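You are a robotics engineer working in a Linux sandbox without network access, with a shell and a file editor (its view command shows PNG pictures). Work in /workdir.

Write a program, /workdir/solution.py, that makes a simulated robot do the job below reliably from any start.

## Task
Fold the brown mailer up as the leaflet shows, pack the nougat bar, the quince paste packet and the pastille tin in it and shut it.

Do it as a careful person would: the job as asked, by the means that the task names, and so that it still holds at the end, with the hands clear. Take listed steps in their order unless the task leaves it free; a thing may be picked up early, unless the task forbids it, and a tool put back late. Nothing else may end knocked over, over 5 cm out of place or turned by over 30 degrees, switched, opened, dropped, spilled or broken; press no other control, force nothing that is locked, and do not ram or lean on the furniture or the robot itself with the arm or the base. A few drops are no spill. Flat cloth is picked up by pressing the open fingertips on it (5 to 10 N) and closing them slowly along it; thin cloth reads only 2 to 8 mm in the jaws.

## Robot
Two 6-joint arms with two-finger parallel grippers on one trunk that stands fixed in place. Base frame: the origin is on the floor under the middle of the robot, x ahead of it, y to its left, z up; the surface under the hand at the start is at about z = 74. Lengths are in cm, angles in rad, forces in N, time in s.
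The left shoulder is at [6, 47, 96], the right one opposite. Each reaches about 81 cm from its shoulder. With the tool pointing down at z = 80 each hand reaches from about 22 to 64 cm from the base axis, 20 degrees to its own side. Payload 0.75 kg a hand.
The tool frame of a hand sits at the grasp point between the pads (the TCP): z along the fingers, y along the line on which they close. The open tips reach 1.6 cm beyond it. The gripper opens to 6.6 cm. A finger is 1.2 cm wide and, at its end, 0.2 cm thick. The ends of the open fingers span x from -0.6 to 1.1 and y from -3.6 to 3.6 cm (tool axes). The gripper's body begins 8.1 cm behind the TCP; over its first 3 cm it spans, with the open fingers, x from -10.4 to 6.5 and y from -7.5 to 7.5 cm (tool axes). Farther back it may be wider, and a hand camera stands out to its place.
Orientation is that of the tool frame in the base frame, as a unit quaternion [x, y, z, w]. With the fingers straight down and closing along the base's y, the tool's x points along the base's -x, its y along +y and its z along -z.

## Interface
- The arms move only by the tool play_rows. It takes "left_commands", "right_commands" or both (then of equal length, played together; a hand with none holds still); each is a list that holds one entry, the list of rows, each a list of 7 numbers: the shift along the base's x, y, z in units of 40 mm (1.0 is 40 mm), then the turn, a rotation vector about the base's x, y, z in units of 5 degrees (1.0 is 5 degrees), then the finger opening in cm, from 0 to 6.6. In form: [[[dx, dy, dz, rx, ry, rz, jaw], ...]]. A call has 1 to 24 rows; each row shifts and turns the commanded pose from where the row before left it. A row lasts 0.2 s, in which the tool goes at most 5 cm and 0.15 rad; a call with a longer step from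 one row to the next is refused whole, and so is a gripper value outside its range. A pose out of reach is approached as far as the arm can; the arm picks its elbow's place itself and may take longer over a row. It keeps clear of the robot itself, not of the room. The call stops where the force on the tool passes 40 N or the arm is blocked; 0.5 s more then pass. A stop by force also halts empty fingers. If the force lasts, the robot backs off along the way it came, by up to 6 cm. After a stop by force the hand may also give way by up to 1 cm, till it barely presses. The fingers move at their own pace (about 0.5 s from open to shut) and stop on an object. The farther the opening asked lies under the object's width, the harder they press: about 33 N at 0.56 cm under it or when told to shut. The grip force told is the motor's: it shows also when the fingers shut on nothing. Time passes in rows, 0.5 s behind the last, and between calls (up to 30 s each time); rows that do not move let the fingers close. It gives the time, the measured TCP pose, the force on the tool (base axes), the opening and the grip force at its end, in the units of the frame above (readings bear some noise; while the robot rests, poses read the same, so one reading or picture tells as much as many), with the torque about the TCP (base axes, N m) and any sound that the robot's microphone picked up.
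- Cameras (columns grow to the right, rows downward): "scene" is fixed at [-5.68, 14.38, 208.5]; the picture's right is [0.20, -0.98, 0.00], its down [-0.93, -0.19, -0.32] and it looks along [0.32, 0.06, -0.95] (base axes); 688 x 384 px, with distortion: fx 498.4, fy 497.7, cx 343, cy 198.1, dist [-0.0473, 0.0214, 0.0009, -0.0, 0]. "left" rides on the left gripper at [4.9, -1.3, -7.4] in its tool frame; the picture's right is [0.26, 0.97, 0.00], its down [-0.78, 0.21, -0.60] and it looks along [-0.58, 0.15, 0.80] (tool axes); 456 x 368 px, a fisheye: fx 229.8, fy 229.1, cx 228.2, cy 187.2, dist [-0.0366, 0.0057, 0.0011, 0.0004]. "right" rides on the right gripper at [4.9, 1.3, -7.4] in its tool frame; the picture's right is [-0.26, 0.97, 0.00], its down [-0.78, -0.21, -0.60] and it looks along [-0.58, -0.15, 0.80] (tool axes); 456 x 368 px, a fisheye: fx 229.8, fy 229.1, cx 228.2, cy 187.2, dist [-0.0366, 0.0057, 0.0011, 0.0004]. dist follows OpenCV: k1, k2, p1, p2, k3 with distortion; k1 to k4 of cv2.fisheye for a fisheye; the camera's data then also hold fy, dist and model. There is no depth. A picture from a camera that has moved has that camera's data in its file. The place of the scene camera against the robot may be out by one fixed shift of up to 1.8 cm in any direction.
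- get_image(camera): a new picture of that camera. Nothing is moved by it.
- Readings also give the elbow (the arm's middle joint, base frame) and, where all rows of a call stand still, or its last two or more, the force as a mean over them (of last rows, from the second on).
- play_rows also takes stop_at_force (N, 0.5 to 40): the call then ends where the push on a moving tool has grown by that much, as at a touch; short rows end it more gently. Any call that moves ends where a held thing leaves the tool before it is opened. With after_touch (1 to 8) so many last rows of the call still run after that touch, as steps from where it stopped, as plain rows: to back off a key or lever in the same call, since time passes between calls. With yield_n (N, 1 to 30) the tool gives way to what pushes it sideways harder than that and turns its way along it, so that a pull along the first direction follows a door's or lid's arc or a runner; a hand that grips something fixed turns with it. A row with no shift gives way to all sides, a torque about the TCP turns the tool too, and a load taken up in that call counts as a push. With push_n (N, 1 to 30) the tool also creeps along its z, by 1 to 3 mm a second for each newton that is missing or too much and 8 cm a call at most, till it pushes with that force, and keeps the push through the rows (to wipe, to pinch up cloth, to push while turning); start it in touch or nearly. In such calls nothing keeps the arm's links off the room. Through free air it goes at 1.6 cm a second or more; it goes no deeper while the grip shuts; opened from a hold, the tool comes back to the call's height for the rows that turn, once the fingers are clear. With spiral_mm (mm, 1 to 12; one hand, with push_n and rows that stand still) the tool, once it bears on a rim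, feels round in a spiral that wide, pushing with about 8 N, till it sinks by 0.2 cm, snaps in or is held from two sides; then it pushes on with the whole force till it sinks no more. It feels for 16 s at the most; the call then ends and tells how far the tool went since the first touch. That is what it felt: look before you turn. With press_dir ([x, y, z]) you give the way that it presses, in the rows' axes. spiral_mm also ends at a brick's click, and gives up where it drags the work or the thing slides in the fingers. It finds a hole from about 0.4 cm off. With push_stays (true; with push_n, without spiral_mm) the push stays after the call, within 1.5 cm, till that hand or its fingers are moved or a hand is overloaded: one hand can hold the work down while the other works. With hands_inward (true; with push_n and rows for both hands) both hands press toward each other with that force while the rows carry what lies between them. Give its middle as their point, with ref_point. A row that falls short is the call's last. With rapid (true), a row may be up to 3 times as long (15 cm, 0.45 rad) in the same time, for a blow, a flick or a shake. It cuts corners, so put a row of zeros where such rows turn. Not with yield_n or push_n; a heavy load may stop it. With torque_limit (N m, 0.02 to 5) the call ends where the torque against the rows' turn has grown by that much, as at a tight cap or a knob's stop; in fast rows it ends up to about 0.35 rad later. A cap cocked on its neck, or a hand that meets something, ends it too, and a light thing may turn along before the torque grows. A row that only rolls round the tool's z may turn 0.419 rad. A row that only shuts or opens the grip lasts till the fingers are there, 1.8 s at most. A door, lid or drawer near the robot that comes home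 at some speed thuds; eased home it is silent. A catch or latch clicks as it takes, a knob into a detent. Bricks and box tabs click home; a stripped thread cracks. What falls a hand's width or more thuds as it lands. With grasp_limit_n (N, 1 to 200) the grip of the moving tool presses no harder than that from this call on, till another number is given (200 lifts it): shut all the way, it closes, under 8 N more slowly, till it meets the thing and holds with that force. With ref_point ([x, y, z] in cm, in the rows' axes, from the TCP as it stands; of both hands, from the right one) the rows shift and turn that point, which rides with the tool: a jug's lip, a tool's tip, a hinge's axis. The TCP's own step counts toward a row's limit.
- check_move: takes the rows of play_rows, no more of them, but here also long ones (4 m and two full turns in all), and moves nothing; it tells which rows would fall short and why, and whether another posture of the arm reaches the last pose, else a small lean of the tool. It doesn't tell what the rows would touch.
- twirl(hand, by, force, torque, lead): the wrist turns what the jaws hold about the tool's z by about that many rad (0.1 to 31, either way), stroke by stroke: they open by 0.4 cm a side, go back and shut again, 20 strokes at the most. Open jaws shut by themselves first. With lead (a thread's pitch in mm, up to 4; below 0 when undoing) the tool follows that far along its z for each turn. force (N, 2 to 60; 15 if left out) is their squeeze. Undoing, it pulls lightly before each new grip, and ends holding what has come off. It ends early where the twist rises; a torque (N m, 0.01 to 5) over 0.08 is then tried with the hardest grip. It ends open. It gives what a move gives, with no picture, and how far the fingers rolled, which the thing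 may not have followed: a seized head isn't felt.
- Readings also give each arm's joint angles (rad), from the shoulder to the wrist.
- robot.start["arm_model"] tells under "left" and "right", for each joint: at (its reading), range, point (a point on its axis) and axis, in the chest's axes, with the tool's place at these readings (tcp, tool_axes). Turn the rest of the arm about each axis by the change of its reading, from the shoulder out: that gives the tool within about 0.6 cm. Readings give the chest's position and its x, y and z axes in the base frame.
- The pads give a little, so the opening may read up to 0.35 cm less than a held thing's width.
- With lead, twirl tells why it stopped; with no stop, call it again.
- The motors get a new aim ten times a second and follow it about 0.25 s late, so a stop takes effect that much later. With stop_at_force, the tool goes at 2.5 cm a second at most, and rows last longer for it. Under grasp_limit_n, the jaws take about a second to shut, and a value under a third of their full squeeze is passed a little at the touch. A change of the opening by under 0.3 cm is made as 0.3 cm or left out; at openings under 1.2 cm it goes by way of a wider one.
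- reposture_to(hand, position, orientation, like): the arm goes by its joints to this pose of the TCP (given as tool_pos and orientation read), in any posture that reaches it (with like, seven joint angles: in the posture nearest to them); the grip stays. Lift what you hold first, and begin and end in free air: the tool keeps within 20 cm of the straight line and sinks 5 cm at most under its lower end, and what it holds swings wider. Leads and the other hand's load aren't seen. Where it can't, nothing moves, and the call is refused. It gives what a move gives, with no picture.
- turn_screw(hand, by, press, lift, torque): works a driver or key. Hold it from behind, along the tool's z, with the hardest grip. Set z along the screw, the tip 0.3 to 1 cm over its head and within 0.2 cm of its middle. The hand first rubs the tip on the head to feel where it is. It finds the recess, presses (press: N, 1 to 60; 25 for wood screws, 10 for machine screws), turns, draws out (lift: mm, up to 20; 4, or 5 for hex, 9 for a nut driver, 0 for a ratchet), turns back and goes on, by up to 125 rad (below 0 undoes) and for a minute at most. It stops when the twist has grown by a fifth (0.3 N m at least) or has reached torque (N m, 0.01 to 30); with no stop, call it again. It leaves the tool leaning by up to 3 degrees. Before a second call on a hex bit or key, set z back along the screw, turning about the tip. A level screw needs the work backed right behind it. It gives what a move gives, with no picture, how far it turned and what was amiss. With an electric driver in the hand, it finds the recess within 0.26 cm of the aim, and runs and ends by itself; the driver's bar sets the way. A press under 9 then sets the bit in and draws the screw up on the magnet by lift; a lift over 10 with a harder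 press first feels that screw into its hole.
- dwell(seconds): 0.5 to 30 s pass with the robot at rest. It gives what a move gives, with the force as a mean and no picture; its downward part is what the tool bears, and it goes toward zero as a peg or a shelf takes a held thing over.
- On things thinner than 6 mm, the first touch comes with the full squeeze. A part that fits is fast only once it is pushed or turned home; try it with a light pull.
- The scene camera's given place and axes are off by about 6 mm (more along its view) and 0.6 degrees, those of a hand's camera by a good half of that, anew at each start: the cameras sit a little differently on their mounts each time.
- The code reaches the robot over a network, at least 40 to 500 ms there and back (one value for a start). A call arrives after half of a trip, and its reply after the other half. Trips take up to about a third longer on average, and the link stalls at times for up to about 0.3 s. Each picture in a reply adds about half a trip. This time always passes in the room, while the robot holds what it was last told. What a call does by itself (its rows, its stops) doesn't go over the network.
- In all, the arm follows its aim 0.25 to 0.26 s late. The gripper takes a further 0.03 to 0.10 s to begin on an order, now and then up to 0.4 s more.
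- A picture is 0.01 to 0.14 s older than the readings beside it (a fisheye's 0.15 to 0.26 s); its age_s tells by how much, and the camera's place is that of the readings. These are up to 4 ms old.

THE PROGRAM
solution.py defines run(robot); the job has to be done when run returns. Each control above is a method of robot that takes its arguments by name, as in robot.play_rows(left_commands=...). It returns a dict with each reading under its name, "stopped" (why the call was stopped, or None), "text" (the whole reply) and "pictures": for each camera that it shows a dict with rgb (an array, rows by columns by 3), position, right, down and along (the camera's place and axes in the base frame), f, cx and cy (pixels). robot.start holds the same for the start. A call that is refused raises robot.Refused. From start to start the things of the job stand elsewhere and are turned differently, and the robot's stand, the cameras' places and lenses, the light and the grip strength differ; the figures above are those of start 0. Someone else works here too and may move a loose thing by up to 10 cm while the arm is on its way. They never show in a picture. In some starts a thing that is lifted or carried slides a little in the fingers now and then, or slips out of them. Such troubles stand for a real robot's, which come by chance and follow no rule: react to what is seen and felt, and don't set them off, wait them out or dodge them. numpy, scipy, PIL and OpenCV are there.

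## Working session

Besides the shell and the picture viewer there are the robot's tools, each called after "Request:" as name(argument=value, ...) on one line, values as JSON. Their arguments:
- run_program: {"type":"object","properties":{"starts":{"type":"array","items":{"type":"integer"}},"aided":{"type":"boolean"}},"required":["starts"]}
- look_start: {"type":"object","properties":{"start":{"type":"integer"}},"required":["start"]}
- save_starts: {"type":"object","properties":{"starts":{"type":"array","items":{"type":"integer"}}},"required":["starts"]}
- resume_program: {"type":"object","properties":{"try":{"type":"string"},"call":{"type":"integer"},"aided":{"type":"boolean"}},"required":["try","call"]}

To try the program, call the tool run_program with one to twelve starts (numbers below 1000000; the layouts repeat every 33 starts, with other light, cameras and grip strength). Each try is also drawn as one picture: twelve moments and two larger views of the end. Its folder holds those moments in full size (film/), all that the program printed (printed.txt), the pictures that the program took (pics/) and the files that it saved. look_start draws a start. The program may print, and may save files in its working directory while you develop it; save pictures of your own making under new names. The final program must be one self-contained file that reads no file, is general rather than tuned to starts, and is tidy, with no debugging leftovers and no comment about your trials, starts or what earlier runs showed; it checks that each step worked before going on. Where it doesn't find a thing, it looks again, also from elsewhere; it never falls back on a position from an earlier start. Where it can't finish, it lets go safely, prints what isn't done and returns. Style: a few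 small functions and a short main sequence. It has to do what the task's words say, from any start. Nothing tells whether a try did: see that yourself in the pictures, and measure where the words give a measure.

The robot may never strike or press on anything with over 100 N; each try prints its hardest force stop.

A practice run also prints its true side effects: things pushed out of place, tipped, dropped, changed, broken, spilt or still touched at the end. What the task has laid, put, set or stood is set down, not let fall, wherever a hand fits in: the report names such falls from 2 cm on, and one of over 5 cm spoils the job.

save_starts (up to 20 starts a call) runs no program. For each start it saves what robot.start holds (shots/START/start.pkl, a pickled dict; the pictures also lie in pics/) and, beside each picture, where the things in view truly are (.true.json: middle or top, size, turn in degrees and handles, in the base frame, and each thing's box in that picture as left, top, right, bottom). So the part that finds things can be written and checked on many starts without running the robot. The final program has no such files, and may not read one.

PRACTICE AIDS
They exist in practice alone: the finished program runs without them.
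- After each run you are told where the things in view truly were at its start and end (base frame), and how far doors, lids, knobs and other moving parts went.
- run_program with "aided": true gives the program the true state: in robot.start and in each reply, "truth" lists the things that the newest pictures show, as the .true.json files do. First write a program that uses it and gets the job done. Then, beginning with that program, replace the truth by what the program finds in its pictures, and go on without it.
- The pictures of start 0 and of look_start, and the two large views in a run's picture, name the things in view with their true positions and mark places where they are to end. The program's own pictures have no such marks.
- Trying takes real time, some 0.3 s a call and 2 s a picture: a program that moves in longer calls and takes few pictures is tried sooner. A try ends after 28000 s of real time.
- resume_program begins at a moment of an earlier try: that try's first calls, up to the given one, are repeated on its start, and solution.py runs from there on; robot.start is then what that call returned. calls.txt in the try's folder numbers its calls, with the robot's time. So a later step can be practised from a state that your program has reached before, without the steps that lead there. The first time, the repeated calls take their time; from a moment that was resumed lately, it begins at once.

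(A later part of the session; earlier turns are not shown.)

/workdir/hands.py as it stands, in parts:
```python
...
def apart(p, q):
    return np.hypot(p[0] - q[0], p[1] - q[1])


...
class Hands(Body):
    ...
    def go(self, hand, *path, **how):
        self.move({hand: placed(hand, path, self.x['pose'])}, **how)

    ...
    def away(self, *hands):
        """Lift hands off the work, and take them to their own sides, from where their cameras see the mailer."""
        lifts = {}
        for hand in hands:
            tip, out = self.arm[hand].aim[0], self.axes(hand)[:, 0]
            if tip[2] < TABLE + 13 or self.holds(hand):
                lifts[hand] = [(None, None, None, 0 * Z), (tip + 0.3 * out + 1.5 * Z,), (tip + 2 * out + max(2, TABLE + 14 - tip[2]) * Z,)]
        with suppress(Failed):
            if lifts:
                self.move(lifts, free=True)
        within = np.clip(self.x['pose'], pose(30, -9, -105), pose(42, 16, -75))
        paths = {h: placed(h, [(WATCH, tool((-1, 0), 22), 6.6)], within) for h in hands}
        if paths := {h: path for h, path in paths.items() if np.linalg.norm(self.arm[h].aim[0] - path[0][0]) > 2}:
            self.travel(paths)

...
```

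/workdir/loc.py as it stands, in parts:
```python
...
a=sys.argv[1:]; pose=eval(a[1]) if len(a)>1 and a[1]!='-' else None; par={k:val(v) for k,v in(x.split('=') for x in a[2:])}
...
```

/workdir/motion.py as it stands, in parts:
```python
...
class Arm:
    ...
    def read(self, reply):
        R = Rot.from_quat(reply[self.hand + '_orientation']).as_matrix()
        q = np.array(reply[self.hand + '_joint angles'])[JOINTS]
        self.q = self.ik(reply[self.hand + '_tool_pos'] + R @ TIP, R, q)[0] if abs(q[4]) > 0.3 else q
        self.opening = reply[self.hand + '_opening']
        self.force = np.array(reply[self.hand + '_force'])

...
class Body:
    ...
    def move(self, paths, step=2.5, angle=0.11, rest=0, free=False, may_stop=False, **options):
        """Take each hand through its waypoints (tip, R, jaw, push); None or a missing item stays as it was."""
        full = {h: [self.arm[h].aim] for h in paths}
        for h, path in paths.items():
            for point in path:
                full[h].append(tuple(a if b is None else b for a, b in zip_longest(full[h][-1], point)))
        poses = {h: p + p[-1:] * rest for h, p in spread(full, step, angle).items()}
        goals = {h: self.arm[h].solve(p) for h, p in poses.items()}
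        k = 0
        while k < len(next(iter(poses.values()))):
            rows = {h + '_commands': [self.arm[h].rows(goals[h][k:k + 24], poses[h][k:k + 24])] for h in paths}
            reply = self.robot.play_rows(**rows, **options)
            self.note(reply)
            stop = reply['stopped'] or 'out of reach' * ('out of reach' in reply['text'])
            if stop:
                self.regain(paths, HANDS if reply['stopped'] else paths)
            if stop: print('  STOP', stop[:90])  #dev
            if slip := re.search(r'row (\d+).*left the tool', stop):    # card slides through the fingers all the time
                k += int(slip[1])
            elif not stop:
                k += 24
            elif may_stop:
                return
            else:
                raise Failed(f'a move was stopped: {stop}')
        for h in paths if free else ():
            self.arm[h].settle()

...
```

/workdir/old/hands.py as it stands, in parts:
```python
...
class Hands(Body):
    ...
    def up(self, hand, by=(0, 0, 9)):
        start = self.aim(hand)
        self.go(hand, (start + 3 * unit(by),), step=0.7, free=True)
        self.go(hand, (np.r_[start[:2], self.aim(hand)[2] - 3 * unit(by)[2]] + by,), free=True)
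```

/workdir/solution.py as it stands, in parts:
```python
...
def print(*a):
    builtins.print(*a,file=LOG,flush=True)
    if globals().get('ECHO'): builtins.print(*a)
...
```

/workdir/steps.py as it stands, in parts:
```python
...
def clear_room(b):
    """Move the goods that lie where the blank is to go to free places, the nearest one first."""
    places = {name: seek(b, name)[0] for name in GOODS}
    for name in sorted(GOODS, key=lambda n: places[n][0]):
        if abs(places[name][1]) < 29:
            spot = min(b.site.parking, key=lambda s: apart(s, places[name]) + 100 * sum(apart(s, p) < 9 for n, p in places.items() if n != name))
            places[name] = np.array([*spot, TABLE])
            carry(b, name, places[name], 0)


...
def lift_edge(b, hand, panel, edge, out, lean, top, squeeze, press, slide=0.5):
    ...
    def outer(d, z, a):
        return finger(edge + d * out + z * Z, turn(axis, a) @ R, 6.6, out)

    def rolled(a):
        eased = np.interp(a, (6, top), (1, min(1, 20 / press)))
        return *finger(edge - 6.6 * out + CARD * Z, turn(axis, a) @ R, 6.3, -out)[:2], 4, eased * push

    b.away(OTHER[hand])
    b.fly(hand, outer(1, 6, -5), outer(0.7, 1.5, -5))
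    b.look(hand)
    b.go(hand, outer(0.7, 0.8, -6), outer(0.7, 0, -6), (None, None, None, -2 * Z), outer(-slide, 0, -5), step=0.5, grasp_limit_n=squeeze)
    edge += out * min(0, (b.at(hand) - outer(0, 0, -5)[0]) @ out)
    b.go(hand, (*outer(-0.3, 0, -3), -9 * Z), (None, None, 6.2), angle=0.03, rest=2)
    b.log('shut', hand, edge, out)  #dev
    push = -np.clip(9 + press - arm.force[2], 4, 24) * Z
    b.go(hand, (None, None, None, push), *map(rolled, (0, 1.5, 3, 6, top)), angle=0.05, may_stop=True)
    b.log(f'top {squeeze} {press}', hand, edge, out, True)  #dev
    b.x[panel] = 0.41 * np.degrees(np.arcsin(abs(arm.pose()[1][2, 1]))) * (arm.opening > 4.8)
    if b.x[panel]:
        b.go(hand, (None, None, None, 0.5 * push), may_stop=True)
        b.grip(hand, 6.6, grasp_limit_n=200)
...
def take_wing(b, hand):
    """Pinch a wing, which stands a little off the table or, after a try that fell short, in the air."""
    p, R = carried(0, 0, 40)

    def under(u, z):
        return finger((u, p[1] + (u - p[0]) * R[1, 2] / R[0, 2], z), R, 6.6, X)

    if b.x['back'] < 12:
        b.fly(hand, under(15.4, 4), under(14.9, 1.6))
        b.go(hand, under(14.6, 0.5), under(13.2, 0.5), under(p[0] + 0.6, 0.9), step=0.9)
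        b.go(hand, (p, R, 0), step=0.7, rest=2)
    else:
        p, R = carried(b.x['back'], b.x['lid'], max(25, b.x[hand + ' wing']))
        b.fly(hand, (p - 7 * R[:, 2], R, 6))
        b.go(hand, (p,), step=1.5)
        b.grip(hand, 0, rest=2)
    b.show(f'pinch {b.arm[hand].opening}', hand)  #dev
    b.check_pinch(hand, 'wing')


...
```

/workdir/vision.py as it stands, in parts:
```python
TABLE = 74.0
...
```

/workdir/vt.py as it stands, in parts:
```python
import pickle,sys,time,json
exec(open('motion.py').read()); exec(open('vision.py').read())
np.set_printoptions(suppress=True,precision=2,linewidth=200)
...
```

```bash
cd /workdir; python - <<'E'
import re
s=open('motion.py').read()
s=s.replace("# card slides through the fingers all the time","# card may slide in the fingers: go on")
open('motion.py','w').write(s)
s=open('steps.py').read()
s=s.replace("stands a little off the table or, after a try that fell short, in the air.","stands a little off the table or, with the back wall partly up, in the air.")
open('steps.py','w').write(s)
E
cat > fin.py <<'E'
"""python fin.py: write the tidy solution.py"""
HEAD='''"""Fold the brown mailer, pack the three goods in it and shut it.

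The mailer is a model of hinged panels that is fitted to the pictures after each step; a step that fell short is repeated.
Lengths are in cm and the creases' angles in degrees. In the mailer's frame u points to its right, v to its lid and z up.
"""
'''
TITLES={'motion.py':None,'vision.py':'Seeing the mailer and the goods','hands.py':"Moving in the mailer's frame",'steps.py':'The steps of the job'}
out=[]
for f,title in TITLES.items():
    body=''.join(l for l in open(f) if '#dev' not in l).strip('\n')
    out.append(HEAD+body if title is None else f'# ---- {title} ----\n\n'+body)
open('solution.py','w').write('\n\n\n'.join(out)+'\n')
E
python fin.py; python -m py_compile solution.py; python -m pyflakes solution.py 2>&1 | head; grep -n 'print\|truth\|\.show\|\.log(\|state_of\|LIDVIEW\|b\.t\b' solution.py; wc solution.py; awk 'length>135{print FILENAME": "FNR": "length}' solution.py
python - <<'E'
import ast,re
src=open('/workdir/solution.py').read(); t=ast.parse(src)
names=[n.name for n in ast.walk(t) if isinstance(n,(ast.FunctionDef,ast.ClassDef))]+[x.id for n in t.body if isinstance(n,ast.Assign) for tt in n.targets for x in ast.walk(tt) if isinstance(x,ast.Name)]
print([n for n in set(names) if len(re.findall(r'\b'+n+r'\b',src))<2])
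for f in ast.walk(t):
    if isinstance(f,ast.FunctionDef):
        st={x.id for x in ast.walk(f) if isinstance(x,ast.Name) and isinstance(x.ctx,ast.Store)}|{a.arg for a in f.args.args}
        ld={x.id for x in ast.walk(f) if isinstance(x,ast.Name) and isinstance(x.ctx,ast.Load)}
        if u:=st-ld-{'_'}: print(f.name,u)
import builtins,symtable
g=set(dir(builtins))|{x for x in names}|{'re','namedtuple','suppress','zip_longest','np','cv2','least_squares','Rot'}
def walk(tb):
    for s in tb.get_symbols():
        if s.is_global() and s.is_referenced() and s.get_name() not in g: print('undefined',tb.get_name(),s.get_name())
    for c in tb.get_children(): walk(c)
walk(symtable.symtable(src,'s','exec'))
attrs=set(re.findall(r'\bb\.(\w+)',src)); print(attrs)
E
cat l.sh
```

```text
python3.13: No module named pyflakes
339:    tints, tint = np.log(pixels / pixels[:, 1:2]), np.zeros(3, np.float32)
554:        hue, shade = cv2.cvtColor(view.rgb, cv2.COLOR_RGB2HSV)[..., 0], np.log(view.light + 15)
835:        print(f'{what}: {fault or "not far enough"}')
942:                print(f'the {name} is not in the fingers')
946:            print(why)
1448:            print(f'{why}. Not done: {", ".join(list(STAGES)[k:])}.')
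1450:    print('The mailer is folded, packed and shut.')
 1450  9636 68472 solution.py
solution.py: 788: 139
solution.py: 956: 145
solution.py: 1033: 137
[]
profiles {'self'}
undefined top name
undefined top outline
undefined top points
undefined top normals
undefined top a
undefined top b
{'axes', 'let_go', 'calibrate', 'again', 'heard', 'hold', 'x', 'check_pinch', 'go', 'look', 'holds', 'fly', 'travel', 'move', 'away', 'survey', 'arm', 'latched', 'make_way', 'wait', 'hover', 'at', 'site', 'grip', 'view', 'back_off'}
#!/bin/bash
python loc.py "$@" | cut -c1-150 | grep -v "^drag\|look\|^down\|^in " | awk '/!!/{k=$4" "$5" "$6" "$7" "$8; if(s[k]++)next}1' | head -${N:-45}
```

```bash
cd /workdir; python - <<'E'
s=open('hands.py').read()
a="""                lifts[hand] = [(None, None, None, 0 * Z), (tip + 0.3 * out + 1.5 * Z,), (tip + 2 * out + max(2, TABLE + 14 - tip[2]) * Z,)]
"""
assert a in s
s=s.replace(a,"""                lifts[hand] = [(None, None, None, 0 * Z), (tip + 0.3 * out + 1.5 * Z,),
                               (tip + 2 * out + max(2, TABLE + 14 - tip[2]) * Z,)]
""")
open('hands.py','w').write(s)
s=open('steps.py').read()
a="""            spot = min(b.site.parking, key=lambda s: apart(s, places[name]) + 100 * sum(apart(s, p) < 9 for n, p in places.items() if n != name))
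"""
assert a in s
s=s.replace(a,"""            others = [p for n, p in places.items() if n != name]
            spot = min(b.site.parking, key=lambda s: apart(s, places[name]) + 100 * sum(apart(s, p) < 9 for p in others))
""")
a="""    b.go(hand, outer(0.7, 0.8, -6), outer(0.7, 0, -6), (None, None, None, -2 * Z), outer(-slide, 0, -5), step=0.5, grasp_limit_n=squeeze)
"""
assert a in s
s=s.replace(a,"""    b.go(hand, outer(0.7, 0.8, -6), outer(0.7, 0, -6), (None, None, None, -2 * Z), outer(-slide, 0, -5),
         step=0.5, grasp_limit_n=squeeze)
""")
open('steps.py','w').write(s)
E
python fin.py; python -m py_compile solution.py; mkdir -p old/c20; cp motion.py vision.py hands.py steps.py solution.py old/c20/
```

```text
(no output)
```

Request:
run_program(starts=[215,216,217,218,220,221,222,225,226,199,202,208], aided=false)

```text
start 215: the program ran to its end; ended at 897 s after 471 calls; force stops 0; side effects: none; picture: runs/046_start215/film.png
truly, at the start (base frame, cm): brown mailer middle [28.7, 8.9, 74.1], turned -67.0 degrees; nougat bar middle [29.4, 43.5, 74.8], turned -95.0 degrees; brown mailer inside top [29.0, 9.1, 74.3], turned -67.0 degrees; quince paste packet middle [28.5, -16.6, 74.8], turned -12.0 degrees; pastille tin middle [42.1, 35.5, 74.8], turned 60.0 degrees; brown mailer right outer wall middle [33.6, -2.7, 74.1], turned to -0.0 degrees (shut 90.0, open 0.0); brown mailer right front ear middle [25.1, -5.1, 74.1], turned to -0.0 degrees (shut 90.0, open 0.0); brown mailer right wall top middle [35.0, -6.0, 74.1], turned to 0.0 degrees (shut 90.0, open 0.0); brown mailer front wall middle [20.5, 5.4, 74.1], turned to 0.0 degrees (shut 90.0, open 0.0); brown mailer right inner wall middle [36.4, -9.2, 74.1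], turned to 0.0 degrees (shut 90.0, open 0.0); brown mailer right back ear middle [41.2, 1.8, 74.1], turned to 0.0 degrees (shut 90.0, open 0.0); brown mailer back wall middle [36.9, 12.4, 74.1], turned to -0.0 degrees (shut 90.0, open 0.0); brown mailer left front ear middle [16.1, 16.0, 74.1], turned to -0.0 degrees (shut 90.0, open 0.0); brown mailer left outer wall middle [23.7, 20.5, 74.1], turned to -0.0 degrees (shut 90.0, open 0.0); brown mailer right lid wing middle [49.1, 6.1, 74.1], turned to 0.0 degrees (shut 90.0, open 0.0); brown mailer lid middle [44.9, 15.9, 74.1], turned to -0.0 degrees (shut 90.0, open 0.0)
truly, at the end (base frame, cm): brown mailer right wall top middle [33.1, -10.6, 80.6], turned to 93.3 degrees (shut 90.0, open 0.0); brown mailer left wall top middle [34.5, 7.4, 80.6], turned to 93.3 degrees (shut 90.0, open 0.0); brown mailer right outer wall middle [33.1, -10.9, 77.4], turned to 89.6 degrees (shut 90.0, open 0.0); brown mailer left outer wall middle [34.5, 7.7, 77.4], turned to 89.6 degrees (shut 90.0, open 0.0); brown mailer right inner wall middle [33.1, -10.2, 77.4], turned to 86.0 degrees (shut 90.0, open 0.0); brown mailer right lid wing middle [33.3, -9.3, 78.1], turned to 103.2 degrees (shut 90.0, open 0.0); brown mailer left inner wall middle [34.4, 7.0, 77.4], turned to 86.0 degrees (shut 90.0, open 0.0); brown mailer left lid wing middle [34.5, 6.0, 78.1], turned to 103.1 degrees (shut 90.0, open 0.0); brown mailer lid middle [33.8, -1.6, 80.4], turned to 91.2 degrees (shut 90.0, open 0.0); brown mailer tuck flap middle [28.4, -1.2, 77.3], turned to 88.4 degrees (shut 90.0, open 0.0); brown mailer front wall middle [28.1, -1.2, 77.4], turned to 89.2 degrees (shut 90.0, open 0.0); brown mailer back wall middle [39.3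, -2.0, 77.4], turned to 91.2 degrees (shut 90.0, open 0.0); leaflet middle [67.1, 44.2, 87.3], turned -89.0 degrees
truly, parts that move: brown mailer right outer wall turns from 90 (shut) to 0 (open) degrees: -0 at the start, -0 to 92.8 on the way, 89.6 at the end; brown mailer right front ear turns from 90 (shut) to 0 (open) degrees: -0 at the start, -31 to 167.7 on the way, 89.5 at the end; brown mailer right wall top turns from 90 (shut) to 0 (open) degrees: 0 at the start, -0.1 to 98.1 on the way, 93.3 at the end; brown mailer front wall turns from 90 (shut) to 0 (open) degrees: 0 at the start, 0 to 147.8 on the way, 89.2 at the end; brown mailer right inner wall turns from 90 (shut) to 0 (open) degrees: 0 at the start, 0 to 109 on the way, 86 at the end; brown mailer right back ear turns from 90 (shut) to 0 (open) degrees: 0 at the start, -4.4 to 172 on the way, 89.5 at the end; brown mailer back wall turns from 90 (shut) to 0 (open) degrees: -0 at the start, -0.1 to 137 on the way, 91.2 at the end; brown mailer left front ear turns from 90 (shut) to 0 (open) degrees: -0 at the start, -31 to 158.1 on the way, 89.5 at the end
crease the front wall: not far enough
the nougat bar is not in the fingers
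The mailer is folded, packed and shut.

start 216: the program ran to its end; ended at 1042 s after 487 calls; force stops 0; side effects: none; picture: runs/046_start216/film.png
truly, at the start (base frame, cm): brown mailer middle [29.3, 23.0, 74.1], turned -113.0 degrees; nougat bar middle [29.7, 46.0, 74.8], turned -111.0 degrees; brown mailer inside top [29.7, 22.8, 74.3], turned -113.0 degrees; quince paste packet middle [28.3, -17.8, 74.8], turned -105.0 degrees; pastille tin middle [46.3, 54.6, 74.8], turned -117.0 degrees; brown mailer right back ear middle [32.8, 8.9, 74.1], turned to 0.0 degrees (shut 90.0, open 0.0); brown mailer right inner wall middle [21.5, 4.9, 74.1], turned to 0.0 degrees (shut 90.0, open 0.0); brown mailer right wall top middle [22.9, 8.1, 74.1], turned to 0.0 degrees (shut 90.0, open 0.0); brown mailer right outer wall middle [24.3, 11.4, 74.1], turned to -0.0 degrees (shut 90.0, open 0.0); brown mailer right lid wing middle [41.3, 6.2, 74.1], turned to 0.0 degrees (shut 90.0, open 0.0); brown mailer right front ear middle [16.7, 15.9, 74.1], turned to -0.0 degrees (shut 90.0, open 0.0); brown mailer back wall middle [37.5, 19.4, 74.1], turned to -0.0 degrees (shut 90.0, open 0.0); brown mailer left inner wall middle [37.1, 41.1, 74.1], turned to 0.0 degrees (shut 90.0, open 0.0); brown mailer left wall top middle [35.7, 37.8, 74.1], turned to 0.0 degrees (shut 90.0, open 0.0); brown mailer lid middle [45.5, 16.0, 74.1], turned to -0.0 degrees (shut 90.0, open 0.0); brown mailer left front ear middle [25.8, 37.0, 74.1], turned to -0.0 degrees (shut 90.0, open 0.0)
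truly, at the end (base frame, cm): brown mailer middle [34.1, -1.2, 74.1], turned -95.0 degrees; brown mailer right wall top middle [33.3, -10.2, 80.6], turned to 93.6 degrees (shut 90.0, open 0.0); brown mailer left wall top middle [34.9, 7.8, 80.6], turned to 93.4 degrees (shut 90.0, open 0.0); brown mailer right outer wall middle [33.3, -10.6, 77.4], turned to 89.6 degrees (shut 90.0, open 0.0); brown mailer left outer wall middle [34.9, 8.1, 77.4], turned to 89.6 degrees (shut 90.0, open 0.0); brown mailer right inner wall middle [33.4, -9.8, 77.4], turned to 85.8 degrees (shut 90.0, open 0.0); brown mailer right lid wing middle [33.6, -8.9, 78.1], turned to 103.3 degrees (shut 90.0, open 0.0); brown mailer left inner wall middle [34.8, 7.4, 77.4], turned to 85.9 degrees (shut 90.0, open 0.0); brown mailer left lid wing middle [34.9, 6.4, 78.1], turned to 103.1 degrees (shut 90.0, open 0.0); brown mailer lid middle [34.1, -1.2, 80.4], turned to 91.2 degrees (shut 90.0, open 0.0); brown mailer front wall middle [28.4, -0.8, 77.4], turned to 89.2 degrees (shut 90.0, open 0.0); brown mailer tuck flap middle [28.7, -0.8, 77.3], turned to 88.4 degrees (shut 90.0, open 0.0); brown mailer back wall middle [39.7, -1.7, 77.4], turned to 91.2 degrees (shut 90.0, open 0.0); leaflet middle [66.7, 43.9, 87.3], turned -94.0 degrees
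truly, parts that move: brown mailer right back ear turns from 90 (shut) to 0 (open) degrees: 0 at the start, -3.9 to 166.4 on the way, 89.5 at the end; brown mailer right inner wall turns from 90 (shut) to 0 (open) degrees: 0 at the start, 0 to 107.2 on the way, 85.8 at the end; brown mailer right wall top turns from 90 (shut) to 0 (open) degrees: 0 at the start, -0.3 to 98.1 on the way, 93.6 at the end; brown mailer right outer wall turns from 90 (shut) to 0 (open) degrees: -0 at the start, -0 to 93.4 on the way, 89.6 at the end; brown mailer right lid wing turns from 90 (shut) to 0 (open) degrees: 0 at the start, -3.2 to 172 on the way, 103.3 at the end; brown mailer right front ear turns from 90 (shut) to 0 (open) degrees: -0 at the start, -28.5 to 172 on the way, 89.5 at the end; brown mailer back wall turns from 90 (shut) to 0 (open) degrees: -0 at the start, -0.1 to 136.7 on the way, 91.2 at the end; brown mailer left inner wall turns from 90 (shut) to 0 (open) degrees: 0 at the start, 0 to 99.6 on the way, 85.9 at the end
crease the front wall: not far enough
The mailer is folded, packed and shut.

start 217: the program ran to its end; ended at 984 s after 517 calls; force stops 0; side effects: none; picture: runs/046_start217/film.png
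truly, at the start (base frame, cm): brown mailer middle [27.8, 8.9, 74.1], turned -65.0 degrees; nougat bar middle [40.7, 42.3, 74.8], turned -34.0 degrees; brown mailer inside top [28.2, 9.1, 74.3], turned -65.0 degrees; quince paste packet middle [28.0, -18.0, 74.8], turned 163.0 degrees; pastille tin middle [24.4, 39.8, 74.8], turned -42.0 degrees; brown mailer right outer wall middle [33.1, -2.6, 74.1], turned to -0.0 degrees (shut 90.0, open 0.0); brown mailer front wall middle [19.8, 5.2, 74.1], turned to 0.0 degrees (shut 90.0, open 0.0); brown mailer right front ear middle [24.7, -5.2, 74.1], turned to -0.0 degrees (shut 90.0, open 0.0); brown mailer back wall middle [35.9, 12.6, 74.1], turned to -0.0 degrees (shut 90.0, open 0.0); brown mailer right wall top middle [34.6, -5.8, 74.1], turned to 0.0 degrees (shut 90.0, open 0.0); brown mailer right back ear middle [40.6, 2.1, 74.1], turned to 0.0 degrees (shut 90.0, open 0.0); brown mailer right inner wall middle [36.0, -9.0, 74.1], turned to 0.0 degrees (shut 90.0, open 0.0); brown mailer left outer wall middle [22.6, 20.3, 74.1], turned to -0.0 degrees (shut 90.0, open 0.0); brown mailer left front ear middle [15.1, 15.7, 74.1], turned to -0.0 degrees (shut 90.0, open 0.0); brown mailer left back ear middle [31.0, 23.0, 74.1], turned to 0.0 degrees (shut 90.0, open 0.0); brown mailer lid middle [43.9, 16.2, 74.1], turned to -0.0 degrees (shut 90.0, open 0.0)
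truly, at the end (base frame, cm): brown mailer right wall top middle [33.5, -10.4, 80.6], turned to 93.2 degrees (shut 90.0, open 0.0); brown mailer left wall top middle [34.6, 7.6, 80.6], turned to 92.9 degrees (shut 90.0, open 0.0); brown mailer right outer wall middle [33.5, -10.8, 77.4], turned to 89.6 degrees (shut 90.0, open 0.0); brown mailer left outer wall middle [34.6, 7.9, 77.4], turned to 89.6 degrees (shut 90.0, open 0.0); brown mailer right inner wall middle [33.5, -10.1, 77.4], turned to 86.2 degrees (shut 90.0, open 0.0); brown mailer right lid wing middle [33.7, -9.1, 78.1], turned to 103.3 degrees (shut 90.0, open 0.0); brown mailer left inner wall middle [34.5, 7.2, 77.4], turned to 86.4 degrees (shut 90.0, open 0.0); brown mailer left lid wing middle [34.6, 6.2, 78.1], turned to 103.1 degrees (shut 90.0, open 0.0); brown mailer lid middle [34.1, -1.4, 80.4], turned to 91.2 degrees (shut 90.0, open 0.0); brown mailer tuck flap middle [28.7, -1.1, 77.3], turned to 88.4 degrees (shut 90.0, open 0.0); brown mailer front wall middle [28.4, -1.1, 77.4], turned to 89.2 degrees (shut 90.0, open 0.0); brown mailer back wall middle [39.6, -1.8, 77.4], turned to 91.2 degrees (shut 90.0, open 0.0); leaflet middle [62.1, 46.2, 87.3], turned -84.0 degrees
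truly, parts that move: brown mailer right outer wall turns from 90 (shut) to 0 (open) degrees: -0 at the start, -0 to 91 on the way, 89.6 at the end; brown mailer front wall turns from 90 (shut) to 0 (open) degrees: 0 at the start, 0 to 147.6 on the way, 89.2 at the end; brown mailer right front ear turns from 90 (shut) to 0 (open) degrees: -0 at the start, -30.3 to 164.7 on the way, 89.5 at the end; brown mailer back wall turns from 90 (shut) to 0 (open) degrees: -0 at the start, -0.1 to 136.8 on the way, 91.2 at the end; brown mailer right wall top turns from 90 (shut) to 0 (open) degrees: 0 at the start, -0.1 to 98 on the way, 93.2 at the end; brown mailer right back ear turns from 90 (shut) to 0 (open) degrees: 0 at the start, -4.2 to 166 on the way, 89.5 at the end; brown mailer right inner wall turns from 90 (shut) to 0 (open) degrees: 0 at the start, 0 to 104.9 on the way, 86.2 at the end; brown mailer left outer wall turns from 90 (shut) to 0 (open) degrees: -0 at the start, -0 to 90.5 on the way, 89.6 at the end
crease the left flap: not far enough
crease the front wall: not far enough
the pastille tin is not in the fingers
The mailer is folded, packed and shut.

start 218: the program ran to its end; ended at 898 s after 488 calls; force stops 0; side effects: none; picture: runs/046_start218/film.png
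truly, at the start (base frame, cm): brown mailer middle [28.6, 10.5, 74.1], turned -80.0 degrees; nougat bar middle [26.1, 49.7, 74.8], turned 110.0 degrees; brown mailer inside top [29.0, 10.5, 74.3], turned -80.0 degrees; quince paste packet middle [33.5, -19.3, 74.8], turned -68.0 degrees; pastille tin middle [39.5, 39.3, 74.8], turned -161.0 degrees; brown mailer right outer wall middle [30.8, -1.9, 74.1], turned to -0.0 degrees (shut 90.0, open 0.0); brown mailer right wall top middle [31.4, -5.5, 74.1], turned to 0.0 degrees (shut 90.0, open 0.0); brown mailer right front ear middle [22.0, -2.3, 74.1], turned to -0.0 degrees (shut 90.0, open 0.0); brown mailer right back ear middle [39.2, 0.6, 74.1], turned to 0.0 degrees (shut 90.0, open 0.0); brown mailer right inner wall middle [32.0, -8.9, 74.1], turned to 0.0 degrees (shut 90.0, open 0.0); brown mailer front wall middle [19.9, 9.0, 74.1], turned to 0.0 degrees (shut 90.0, open 0.0); brown mailer back wall middle [37.4, 12.0, 74.1], turned to -0.0 degrees (shut 90.0, open 0.0); brown mailer right lid wing middle [47.9, 3.0, 74.1], turned to 0.0 degrees (shut 90.0, open 0.0); brown mailer lid middle [46.0, 13.5, 74.1], turned to -0.0 degrees (shut 90.0, open 0.0); brown mailer left outer wall middle [26.5, 22.9, 74.1], turned to -0.0 degrees (shut 90.0, open 0.0); brown mailer left front ear middle [18.1, 20.3, 74.1], turned to -0.0 degrees (shut 90.0, open 0.0)
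truly, at the end (base frame, cm): brown mailer right wall top middle [33.7, -11.0, 80.6], turned to 93.2 degrees (shut 90.0, open 0.0); brown mailer left wall top middle [34.7, 7.1, 80.6], turned to 93.1 degrees (shut 90.0, open 0.0); brown mailer right outer wall middle [33.7, -11.3, 77.4], turned to 89.6 degrees (shut 90.0, open 0.0); brown mailer right front ear middle [30.6, -10.8, 77.3], turned to 89.5 degrees (shut 90.0, open 0.0); brown mailer right inner wall middle [33.8, -10.6, 77.4], turned to 86.2 degrees (shut 90.0, open 0.0); brown mailer left outer wall middle [34.8, 7.4, 77.4], turned to 89.6 degrees (shut 90.0, open 0.0); brown mailer right lid wing middle [33.9, -9.6, 78.1], turned to 103.2 degrees (shut 90.0, open 0.0); brown mailer left inner wall middle [34.7, 6.7, 77.4], turned to 86.2 degrees (shut 90.0, open 0.0); brown mailer left lid wing middle [34.8, 5.7, 78.1], turned to 103.1 degrees (shut 90.0, open 0.0); brown mailer lid middle [34.3, -2.0, 80.4], turned to 91.2 degrees (shut 90.0, open 0.0); brown mailer tuck flap middle [28.9, -1.7, 77.3], turned to 88.4 degrees (shut 90.0, open 0.0); brown mailer front wall middle [28.6, -1.6, 77.4], turned to 89.2 degrees (shut 90.0, open 0.0); brown mailer back wall middle [39.8, -2.3, 77.4], turned to 91.2 degrees (shut 90.0, open 0.0); leaflet middle [66.7, 45.1, 87.3], turned -94.0 degrees
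truly, parts that move: brown mailer right outer wall turns from 90 (shut) to 0 (open) degrees: -0 at the start, -0 to 90.4 on the way, 89.6 at the end; brown mailer right wall top turns from 90 (shut) to 0 (open) degrees: 0 at the start, -0.1 to 98.1 on the way, 93.2 at the end; brown mailer right front ear turns from 90 (shut) to 0 (open) degrees: -0 at the start, -35.9 to 165.2 on the way, 89.5 at the end; brown mailer right back ear turns from 90 (shut) to 0 (open) degrees: 0 at the start, -2.6 to 154.8 on the way, 89.5 at the end; brown mailer right inner wall turns from 90 (shut) to 0 (open) degrees: 0 at the start, 0 to 103.9 on the way, 86.2 at the end; brown mailer front wall turns from 90 (shut) to 0 (open) degrees: 0 at the start, 0 to 148.9 on the way, 89.2 at the end; brown mailer back wall turns from 90 (shut) to 0 (open) degrees: -0 at the start, -0 to 135.9 on the way, 91.2 at the end; brown mailer right lid wing turns from 90 (shut) to 0 (open) degrees: 0 at the start, -4.1 to 172 on the way, 103.2 at the end
fold the flaps of the lid: the left hand has not got the lid
The mailer is folded, packed and shut.

start 220: the program ran to its end; ended at 1016 s after 473 calls; force stops 0; side effects: none; picture: runs/046_start220/film.png
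truly, at the start (base frame, cm): brown mailer middle [32.0, 4.1, 74.1], turned -103.0 degrees; nougat bar middle [44.6, 33.7, 74.8], turned 1.0 degrees; brown mailer inside top [32.4, 4.0, 74.3], turned -103.0 degrees; quince paste packet middle [36.6, -23.2, 74.8], turned 104.0 degrees; pastille tin middle [35.0, 47.1, 74.8], turned -84.0 degrees; brown mailer left inner wall middle [36.3, 23.3, 74.1], turned to 0.0 degrees (shut 90.0, open 0.0); brown mailer left wall top middle [35.5, 19.9, 74.1], turned to 0.0 degrees (shut 90.0, open 0.0); brown mailer left outer wall middle [34.7, 16.4, 74.1], turned to -0.0 degrees (shut 90.0, open 0.0); brown mailer left back ear middle [43.1, 13.4, 74.1], turned to 0.0 degrees (shut 90.0, open 0.0); brown mailer left front ear middle [26.0, 17.2, 74.1], turned to -0.0 degrees (shut 90.0, open 0.0); brown mailer right outer wall middle [29.3, -8.3, 74.1], turned to -0.0 degrees (shut 90.0, open 0.0); brown mailer right front ear middle [21.0, -5.3, 74.1], turned to -0.0 degrees (shut 90.0, open 0.0); brown mailer front wall middle [23.4, 6.0, 74.1], turned to 0.0 degrees (shut 90.0, open 0.0); brown mailer right wall top middle [28.5, -11.8, 74.1], turned to 0.0 degrees (shut 90.0, open 0.0); brown mailer left lid wing middle [51.6, 10.6, 74.1], turned to 0.0 degrees (shut 90.0, open 0.0); brown mailer right back ear middle [38.1, -9.1, 74.1], turned to 0.0 degrees (shut 90.0, open 0.0)
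truly, at the end (base frame, cm): brown mailer middle [34.1, -1.3, 74.1], turned -95.0 degrees; brown mailer right wall top middle [33.4, -10.3, 80.6], turned to 93.4 degrees (shut 90.0, open 0.0); brown mailer left wall top middle [34.8, 7.7, 80.6], turned to 93.3 degrees (shut 90.0, open 0.0); brown mailer right outer wall middle [33.4, -10.6, 77.4], turned to 89.6 degrees (shut 90.0, open 0.0); brown mailer left outer wall middle [34.9, 8.0, 77.4], turned to 89.6 degrees (shut 90.0, open 0.0); brown mailer right inner wall middle [33.4, -9.9, 77.4], turned to 86.0 degrees (shut 90.0, open 0.0); brown mailer right lid wing middle [33.6, -8.9, 78.1], turned to 103.3 degrees (shut 90.0, open 0.0); brown mailer left inner wall middle [34.8, 7.3, 77.4], turned to 86.1 degrees (shut 90.0, open 0.0); brown mailer left lid wing middle [34.8, 6.3, 78.1], turned to 103.1 degrees (shut 90.0, open 0.0); brown mailer lid middle [34.2, -1.3, 80.4], turned to 91.3 degrees (shut 90.0, open 0.0); brown mailer tuck flap middle [28.7, -0.9, 77.3], turned to 88.3 degrees (shut 90.0, open 0.0); brown mailer front wall middle [28.4, -0.9, 77.4], turned to 89.3 degrees (shut 90.0, open 0.0); brown mailer back wall middle [39.7, -1.8, 77.4], turned to 91.1 degrees (shut 90.0, open 0.0); leaflet middle [69.3, 42.0, 87.3], turned -90.0 degrees
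truly, parts that move: brown mailer left inner wall turns from 90 (shut) to 0 (open) degrees: 0 at the start, 0 to 111.9 on the way, 86.1 at the end; brown mailer left wall top turns from 90 (shut) to 0 (open) degrees: 0 at the start, -0.1 to 98.2 on the way, 93.3 at the end; brown mailer left outer wall turns from 90 (shut) to 0 (open) degrees: -0 at the start, -0 to 90.5 on the way, 89.6 at the end; brown mailer left back ear turns from 90 (shut) to 0 (open) degrees: 0 at the start, -1 to 162.1 on the way, 89.5 at the end; brown mailer left front ear turns from 90 (shut) to 0 (open) degrees: -0 at the start, -36.5 to 158.9 on the way, 89.5 at the end; brown mailer right outer wall turns from 90 (shut) to 0 (open) degrees: -0 at the start, -0.1 to 94.7 on the way, 89.6 at the end; brown mailer right front ear turns from 90 (shut) to 0 (open) degrees: -0 at the start, -36.5 to 172 on the way, 89.5 at the end; brown mailer front wall turns from 90 (shut) to 0 (open) degrees: 0 at the start, 0 to 149 on the way, 89.3 at the end
the pastille tin is not in the fingers
The mailer is folded, packed and shut.

start 221: the program ran to its end; ended at 1170 s after 514 calls; force stops 0; side effects: none; picture: runs/046_start221/film.png
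truly, at the start (base frame, cm): brown mailer middle [23.6, 16.8, 74.1], turned -83.0 degrees; nougat bar middle [28.0, 45.5, 74.8], turned -154.0 degrees; brown mailer inside top [24.0, 16.8, 74.3], turned -83.0 degrees; quince paste packet middle [44.8, -18.0, 74.8], turned 108.0 degrees; pastille tin middle [49.4, 41.5, 74.8], turned -25.0 degrees; brown mailer right outer wall middle [25.2, 4.3, 74.1], turned to -0.0 degrees (shut 90.0, open 0.0); brown mailer right wall top middle [25.7, 0.7, 74.1], turned to 0.0 degrees (shut 90.0, open 0.0); brown mailer right back ear middle [33.8, 6.5, 74.1], turned to 0.0 degrees (shut 90.0, open 0.0); brown mailer right inner wall middle [26.1, -2.8, 74.1], turned to 0.0 degrees (shut 90.0, open 0.0); brown mailer right front ear middle [16.4, 4.2, 74.1], turned to -0.0 degrees (shut 90.0, open 0.0); brown mailer right lid wing middle [42.5, 8.5, 74.1], turned to 0.0 degrees (shut 90.0, open 0.0); brown mailer back wall middle [32.4, 17.9, 74.1], turned to -0.0 degrees (shut 90.0, open 0.0); brown mailer front wall middle [14.8, 15.6, 74.1], turned to -0.0 degrees (shut 90.0, open 0.0); brown mailer lid middle [41.1, 19.0, 74.1], turned to -0.0 degrees (shut 90.0, open 0.0); brown mailer left back ear middle [30.8, 29.3, 74.1], turned to 0.0 degrees (shut 90.0, open 0.0); brown mailer left inner wall middle [21.0, 36.3, 74.1], turned to 0.0 degrees (shut 90.0, open 0.0)
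truly, at the end (base frame, cm): brown mailer right wall top middle [33.2, -9.6, 80.6], turned to 93.1 degrees (shut 90.0, open 0.0); brown mailer left wall top middle [35.0, 8.4, 80.6], turned to 92.9 degrees (shut 90.0, open 0.0); brown mailer right outer wall middle [33.2, -9.9, 77.4], turned to 89.6 degrees (shut 90.0, open 0.0); brown mailer left outer wall middle [35.1, 8.7, 77.4], turned to 89.6 degrees (shut 90.0, open 0.0); brown mailer right inner wall middle [33.3, -9.2, 77.4], turned to 86.2 degrees (shut 90.0, open 0.0); brown mailer right lid wing middle [33.5, -8.2, 78.1], turned to 103.3 degrees (shut 90.0, open 0.0); brown mailer right front ear middle [30.1, -9.3, 77.3], turned to 89.5 degrees (shut 90.0, open 0.0); brown mailer left inner wall middle [35.0, 8.0, 77.4], turned to 86.4 degrees (shut 90.0, open 0.0); brown mailer left lid wing middle [35.0, 7.0, 78.1], turned to 103.1 degrees (shut 90.0, open 0.0); brown mailer lid middle [34.2, -0.6, 80.4], turned to 91.3 degrees (shut 90.0, open 0.0); brown mailer front wall middle [28.5, -0.1, 77.4], turned to 89.3 degrees (shut 90.0, open 0.0); brown mailer tuck flap middle [28.8, -0.1, 77.3], turned to 88.3 degrees (shut 90.0, open 0.0); brown mailer back wall middle [39.7, -1.2, 77.4], turned to 91.1 degrees (shut 90.0, open 0.0); leaflet middle [67.2, 45.6, 87.3], turned -89.0 degrees
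truly, parts that move: brown mailer right outer wall turns from 90 (shut) to 0 (open) degrees: -0 at the start, -0 to 92.5 on the way, 89.6 at the end; brown mailer right wall top turns from 90 (shut) to 0 (open) degrees: 0 at the start, -0.2 to 97.9 on the way, 93.1 at the end; brown mailer right back ear turns from 90 (shut) to 0 (open) degrees: 0 at the start, -4 to 171.5 on the way, 89.5 at the end; brown mailer right inner wall turns from 90 (shut) to 0 (open) degrees: 0 at the start, 0 to 110 on the way, 86.2 at the end; brown mailer right front ear turns from 90 (shut) to 0 (open) degrees: -0 at the start, -46.3 to 172 on the way, 89.5 at the end; brown mailer right lid wing turns from 90 (shut) to 0 (open) degrees: 0 at the start, -5.2 to 172 on the way, 103.3 at the end; brown mailer back wall turns from 90 (shut) to 0 (open) degrees: -0 at the start, -0.4 to 136.7 on the way, 91.1 at the end; brown mailer front wall turns from 90 (shut) to 0 (open) degrees: -0 at the start, -0 to 151.5 on the way, 89.3 at the end
the quince paste packet is not in the fingers
crease the left flap: not far enough
crease the front wall: not far enough
The mailer is folded, packed and shut.

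start 222: the program ran to its end; ended at 879 s after 461 calls; force stops 0; side effects: none; picture: runs/046_start222/film.png
truly, at the start (base frame, cm): brown mailer middle [27.8, 9.2, 74.1], turned -100.0 degrees; nougat bar middle [41.4, 38.5, 74.8], turned -112.0 degrees; brown mailer inside top [28.2, 9.1, 74.3], turned -100.0 degrees; quince paste packet middle [49.8, -17.3, 74.8], turned 109.0 degrees; pastille tin middle [29.1, 56.6, 74.8], turned 47.0 degrees; brown mailer right outer wall middle [25.7, -3.2, 74.1], turned to -0.0 degrees (shut 90.0, open 0.0); brown mailer right back ear middle [34.6, -3.6, 74.1], turned to 0.0 degrees (shut 90.0, open 0.0); brown mailer back wall middle [36.6, 7.7, 74.1], turned to -0.0 degrees (shut 90.0, open 0.0); brown mailer right wall top middle [25.1, -6.8, 74.1], turned to 0.0 degrees (shut 90.0, open 0.0); brown mailer right front ear middle [17.3, -0.7, 74.1], turned to -0.0 degrees (shut 90.0, open 0.0); brown mailer front wall middle [19.1, 10.7, 74.1], turned to 0.0 degrees (shut 90.0, open 0.0); brown mailer right inner wall middle [24.5, -10.3, 74.1], turned to 0.0 degrees (shut 90.0, open 0.0); brown mailer right lid wing middle [43.5, -4.2, 74.1], turned to 0.0 degrees (shut 90.0, open 0.0); brown mailer lid middle [45.2, 6.3, 74.1], turned to -0.0 degrees (shut 90.0, open 0.0); brown mailer left back ear middle [38.4, 19.1, 74.1], turned to 0.0 degrees (shut 90.0, open 0.0); brown mailer left outer wall middle [29.9, 21.6, 74.1], turned to -0.0 degrees (shut 90.0, open 0.0)
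truly, at the end (base frame, cm): brown mailer middle [35.0, -1.1, 74.1], turned -93.0 degrees; brown mailer right wall top middle [34.6, -10.1, 80.6], turned to 93.1 degrees (shut 90.0, open 0.0); brown mailer left wall top middle [35.5, 7.9, 80.6], turned to 92.9 degrees (shut 90.0, open 0.0); brown mailer right outer wall middle [34.5, -10.4, 77.4], turned to 89.6 degrees (shut 90.0, open 0.0); brown mailer right inner wall middle [34.6, -9.7, 77.4], turned to 86.2 degrees (shut 90.0, open 0.0); brown mailer left outer wall middle [35.5, 8.3, 77.4], turned to 89.6 degrees (shut 90.0, open 0.0); brown mailer right lid wing middle [34.7, -8.7, 78.1], turned to 103.3 degrees (shut 90.0, open 0.0); brown mailer left inner wall middle [35.5, 7.5, 77.4], turned to 86.4 degrees (shut 90.0, open 0.0); brown mailer left lid wing middle [35.6, 6.6, 78.1], turned to 103.1 degrees (shut 90.0, open 0.0); brown mailer lid middle [35.1, -1.1, 80.4], turned to 91.2 degrees (shut 90.0, open 0.0); brown mailer tuck flap middle [29.7, -0.8, 77.3], turned to 88.4 degrees (shut 90.0, open 0.0); brown mailer front wall middle [29.4, -0.8, 77.4], turned to 89.2 degrees (shut 90.0, open 0.0); brown mailer back wall middle [40.6, -1.4, 77.4], turned to 91.2 degrees (shut 90.0, open 0.0); leaflet middle [68.6, 44.5, 87.3], turned -88.0 degrees
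truly, parts that move: brown mailer right outer wall turns from 90 (shut) to 0 (open) degrees: -0 at the start, -0 to 93.1 on the way, 89.6 at the end; brown mailer right back ear turns from 90 (shut) to 0 (open) degrees: 0 at the start, -3.8 to 171 on the way, 89.5 at the end; brown mailer back wall turns from 90 (shut) to 0 (open) degrees: -0 at the start, -0 to 136.6 on the way, 91.2 at the end; brown mailer right wall top turns from 90 (shut) to 0 (open) degrees: 0 at the start, -0.2 to 98 on the way, 93.1 at the end; brown mailer right front ear turns from 90 (shut) to 0 (open) degrees: -0 at the start, -30.3 to 167.3 on the way, 89.5 at the end; brown mailer front wall turns from 90 (shut) to 0 (open) degrees: 0 at the start, 0 to 147.6 on the way, 89.2 at the end; brown mailer right inner wall turns from 90 (shut) to 0 (open) degrees: 0 at the start, 0 to 111 on the way, 86.2 at the end; brown mailer right lid wing turns from 90 (shut) to 0 (open) degrees: 0 at the start, -1.7 to 172 on the way, 103.3 at the end
The mailer is folded, packed and shut.

start 225: the program ran to its end; ended at 979 s after 468 calls; force stops 0; side effects: none; picture: runs/046_start225/film.png
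truly, at the start (base frame, cm): brown mailer middle [32.0, 11.8, 74.1], turned -77.0 degrees; nougat bar middle [31.1, 56.3, 74.8], turned 132.0 degrees; brown mailer inside top [32.4, 11.9, 74.3], turned -77.0 degrees; quince paste packet middle [35.5, -21.5, 74.8], turned -59.0 degrees; pastille tin middle [42.4, 39.4, 74.8], turned -84.0 degrees; brown mailer right front ear middle [26.1, -1.4, 74.1], turned to -0.0 degrees (shut 90.0, open 0.0); brown mailer right outer wall middle [34.9, -0.5, 74.1], turned to -0.0 degrees (shut 90.0, open 0.0); brown mailer right wall top middle [35.7, -4.0, 74.1], turned to 0.0 degrees (shut 90.0, open 0.0); brown mailer front wall middle [23.4, 9.7, 74.1], turned to 0.0 degrees (shut 90.0, open 0.0); brown mailer right inner wall middle [36.5, -7.4, 74.1], turned to 0.0 degrees (shut 90.0, open 0.0); brown mailer right back ear middle [43.2, 2.6, 74.1], turned to 0.0 degrees (shut 90.0, open 0.0); brown mailer back wall middle [40.7, 13.8, 74.1], turned to -0.0 degrees (shut 90.0, open 0.0); brown mailer left front ear middle [20.9, 21.0, 74.1], turned to -0.0 degrees (shut 90.0, open 0.0); brown mailer left outer wall middle [29.1, 24.0, 74.1], turned to -0.0 degrees (shut 90.0, open 0.0); brown mailer right lid wing middle [51.6, 5.5, 74.1], turned to 0.0 degrees (shut 90.0, open 0.0); brown mailer lid middle [49.2, 15.8, 74.1], turned to -0.0 degrees (shut 90.0, open 0.0)
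truly, at the end (base frame, cm): brown mailer middle [34.1, -0.7, 74.1], turned -95.0 degrees; brown mailer right wall top middle [33.4, -9.7, 80.6], turned to 93.2 degrees (shut 90.0, open 0.0); brown mailer left wall top middle [34.8, 8.3, 80.6], turned to 93.1 degrees (shut 90.0, open 0.0); brown mailer right outer wall middle [33.3, -10.0, 77.4], turned to 89.6 degrees (shut 90.0, open 0.0); brown mailer right inner wall middle [33.4, -9.3, 77.4], turned to 86.2 degrees (shut 90.0, open 0.0); brown mailer left outer wall middle [34.8, 8.6, 77.4], turned to 89.6 degrees (shut 90.0, open 0.0); brown mailer right lid wing middle [33.6, -8.4, 78.1], turned to 103.3 degrees (shut 90.0, open 0.0); brown mailer left inner wall middle [34.8, 7.9, 77.4], turned to 86.2 degrees (shut 90.0, open 0.0); brown mailer left lid wing middle [34.8, 6.9, 78.1], turned to 103.1 degrees (shut 90.0, open 0.0); brown mailer lid middle [34.1, -0.7, 80.4], turned to 91.3 degrees (shut 90.0, open 0.0); brown mailer front wall middle [28.4, -0.3, 77.4], turned to 89.3 degrees (shut 90.0, open 0.0); brown mailer tuck flap middle [28.7, -0.3, 77.3], turned to 88.3 degrees (shut 90.0, open 0.0); brown mailer back wall middle [39.7, -1.2, 77.4], turned to 91.1 degrees (shut 90.0, open 0.0); leaflet middle [68.4, 46.2, 87.3], turned -90.0 degrees
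truly, parts that move: brown mailer right front ear turns from 90 (shut) to 0 (open) degrees: -0 at the start, -39.2 to 172 on the way, 89.5 at the end; brown mailer right outer wall turns from 90 (shut) to 0 (open) degrees: -0 at the start, -0 to 92.1 on the way, 89.6 at the end; brown mailer right wall top turns from 90 (shut) to 0 (open) degrees: 0 at the start, -0.4 to 98.1 on the way, 93.2 at the end; brown mailer front wall turns from 90 (shut) to 0 (open) degrees: 0 at the start, 0 to 149.7 on the way, 89.3 at the end; brown mailer right inner wall turns from 90 (shut) to 0 (open) degrees: 0 at the start, 0 to 106.6 on the way, 86.2 at the end; brown mailer right back ear turns from 90 (shut) to 0 (open) degrees: 0 at the start, -3.2 to 161.3 on the way, 89.5 at the end; brown mailer back wall turns from 90 (shut) to 0 (open) degrees: -0 at the start, -0.1 to 136.3 on the way, 91.1 at the end; brown mailer left front ear turns from 90 (shut) to 0 (open) degrees: -0 at the start, -39.2 to 158.4 on the way, 89.5 at the end
The mailer is folded, packed and shut.

start 226: the program ran to its end; ended at 869 s after 462 calls; force stops 0; side effects: none; picture: runs/046_start226/film.png
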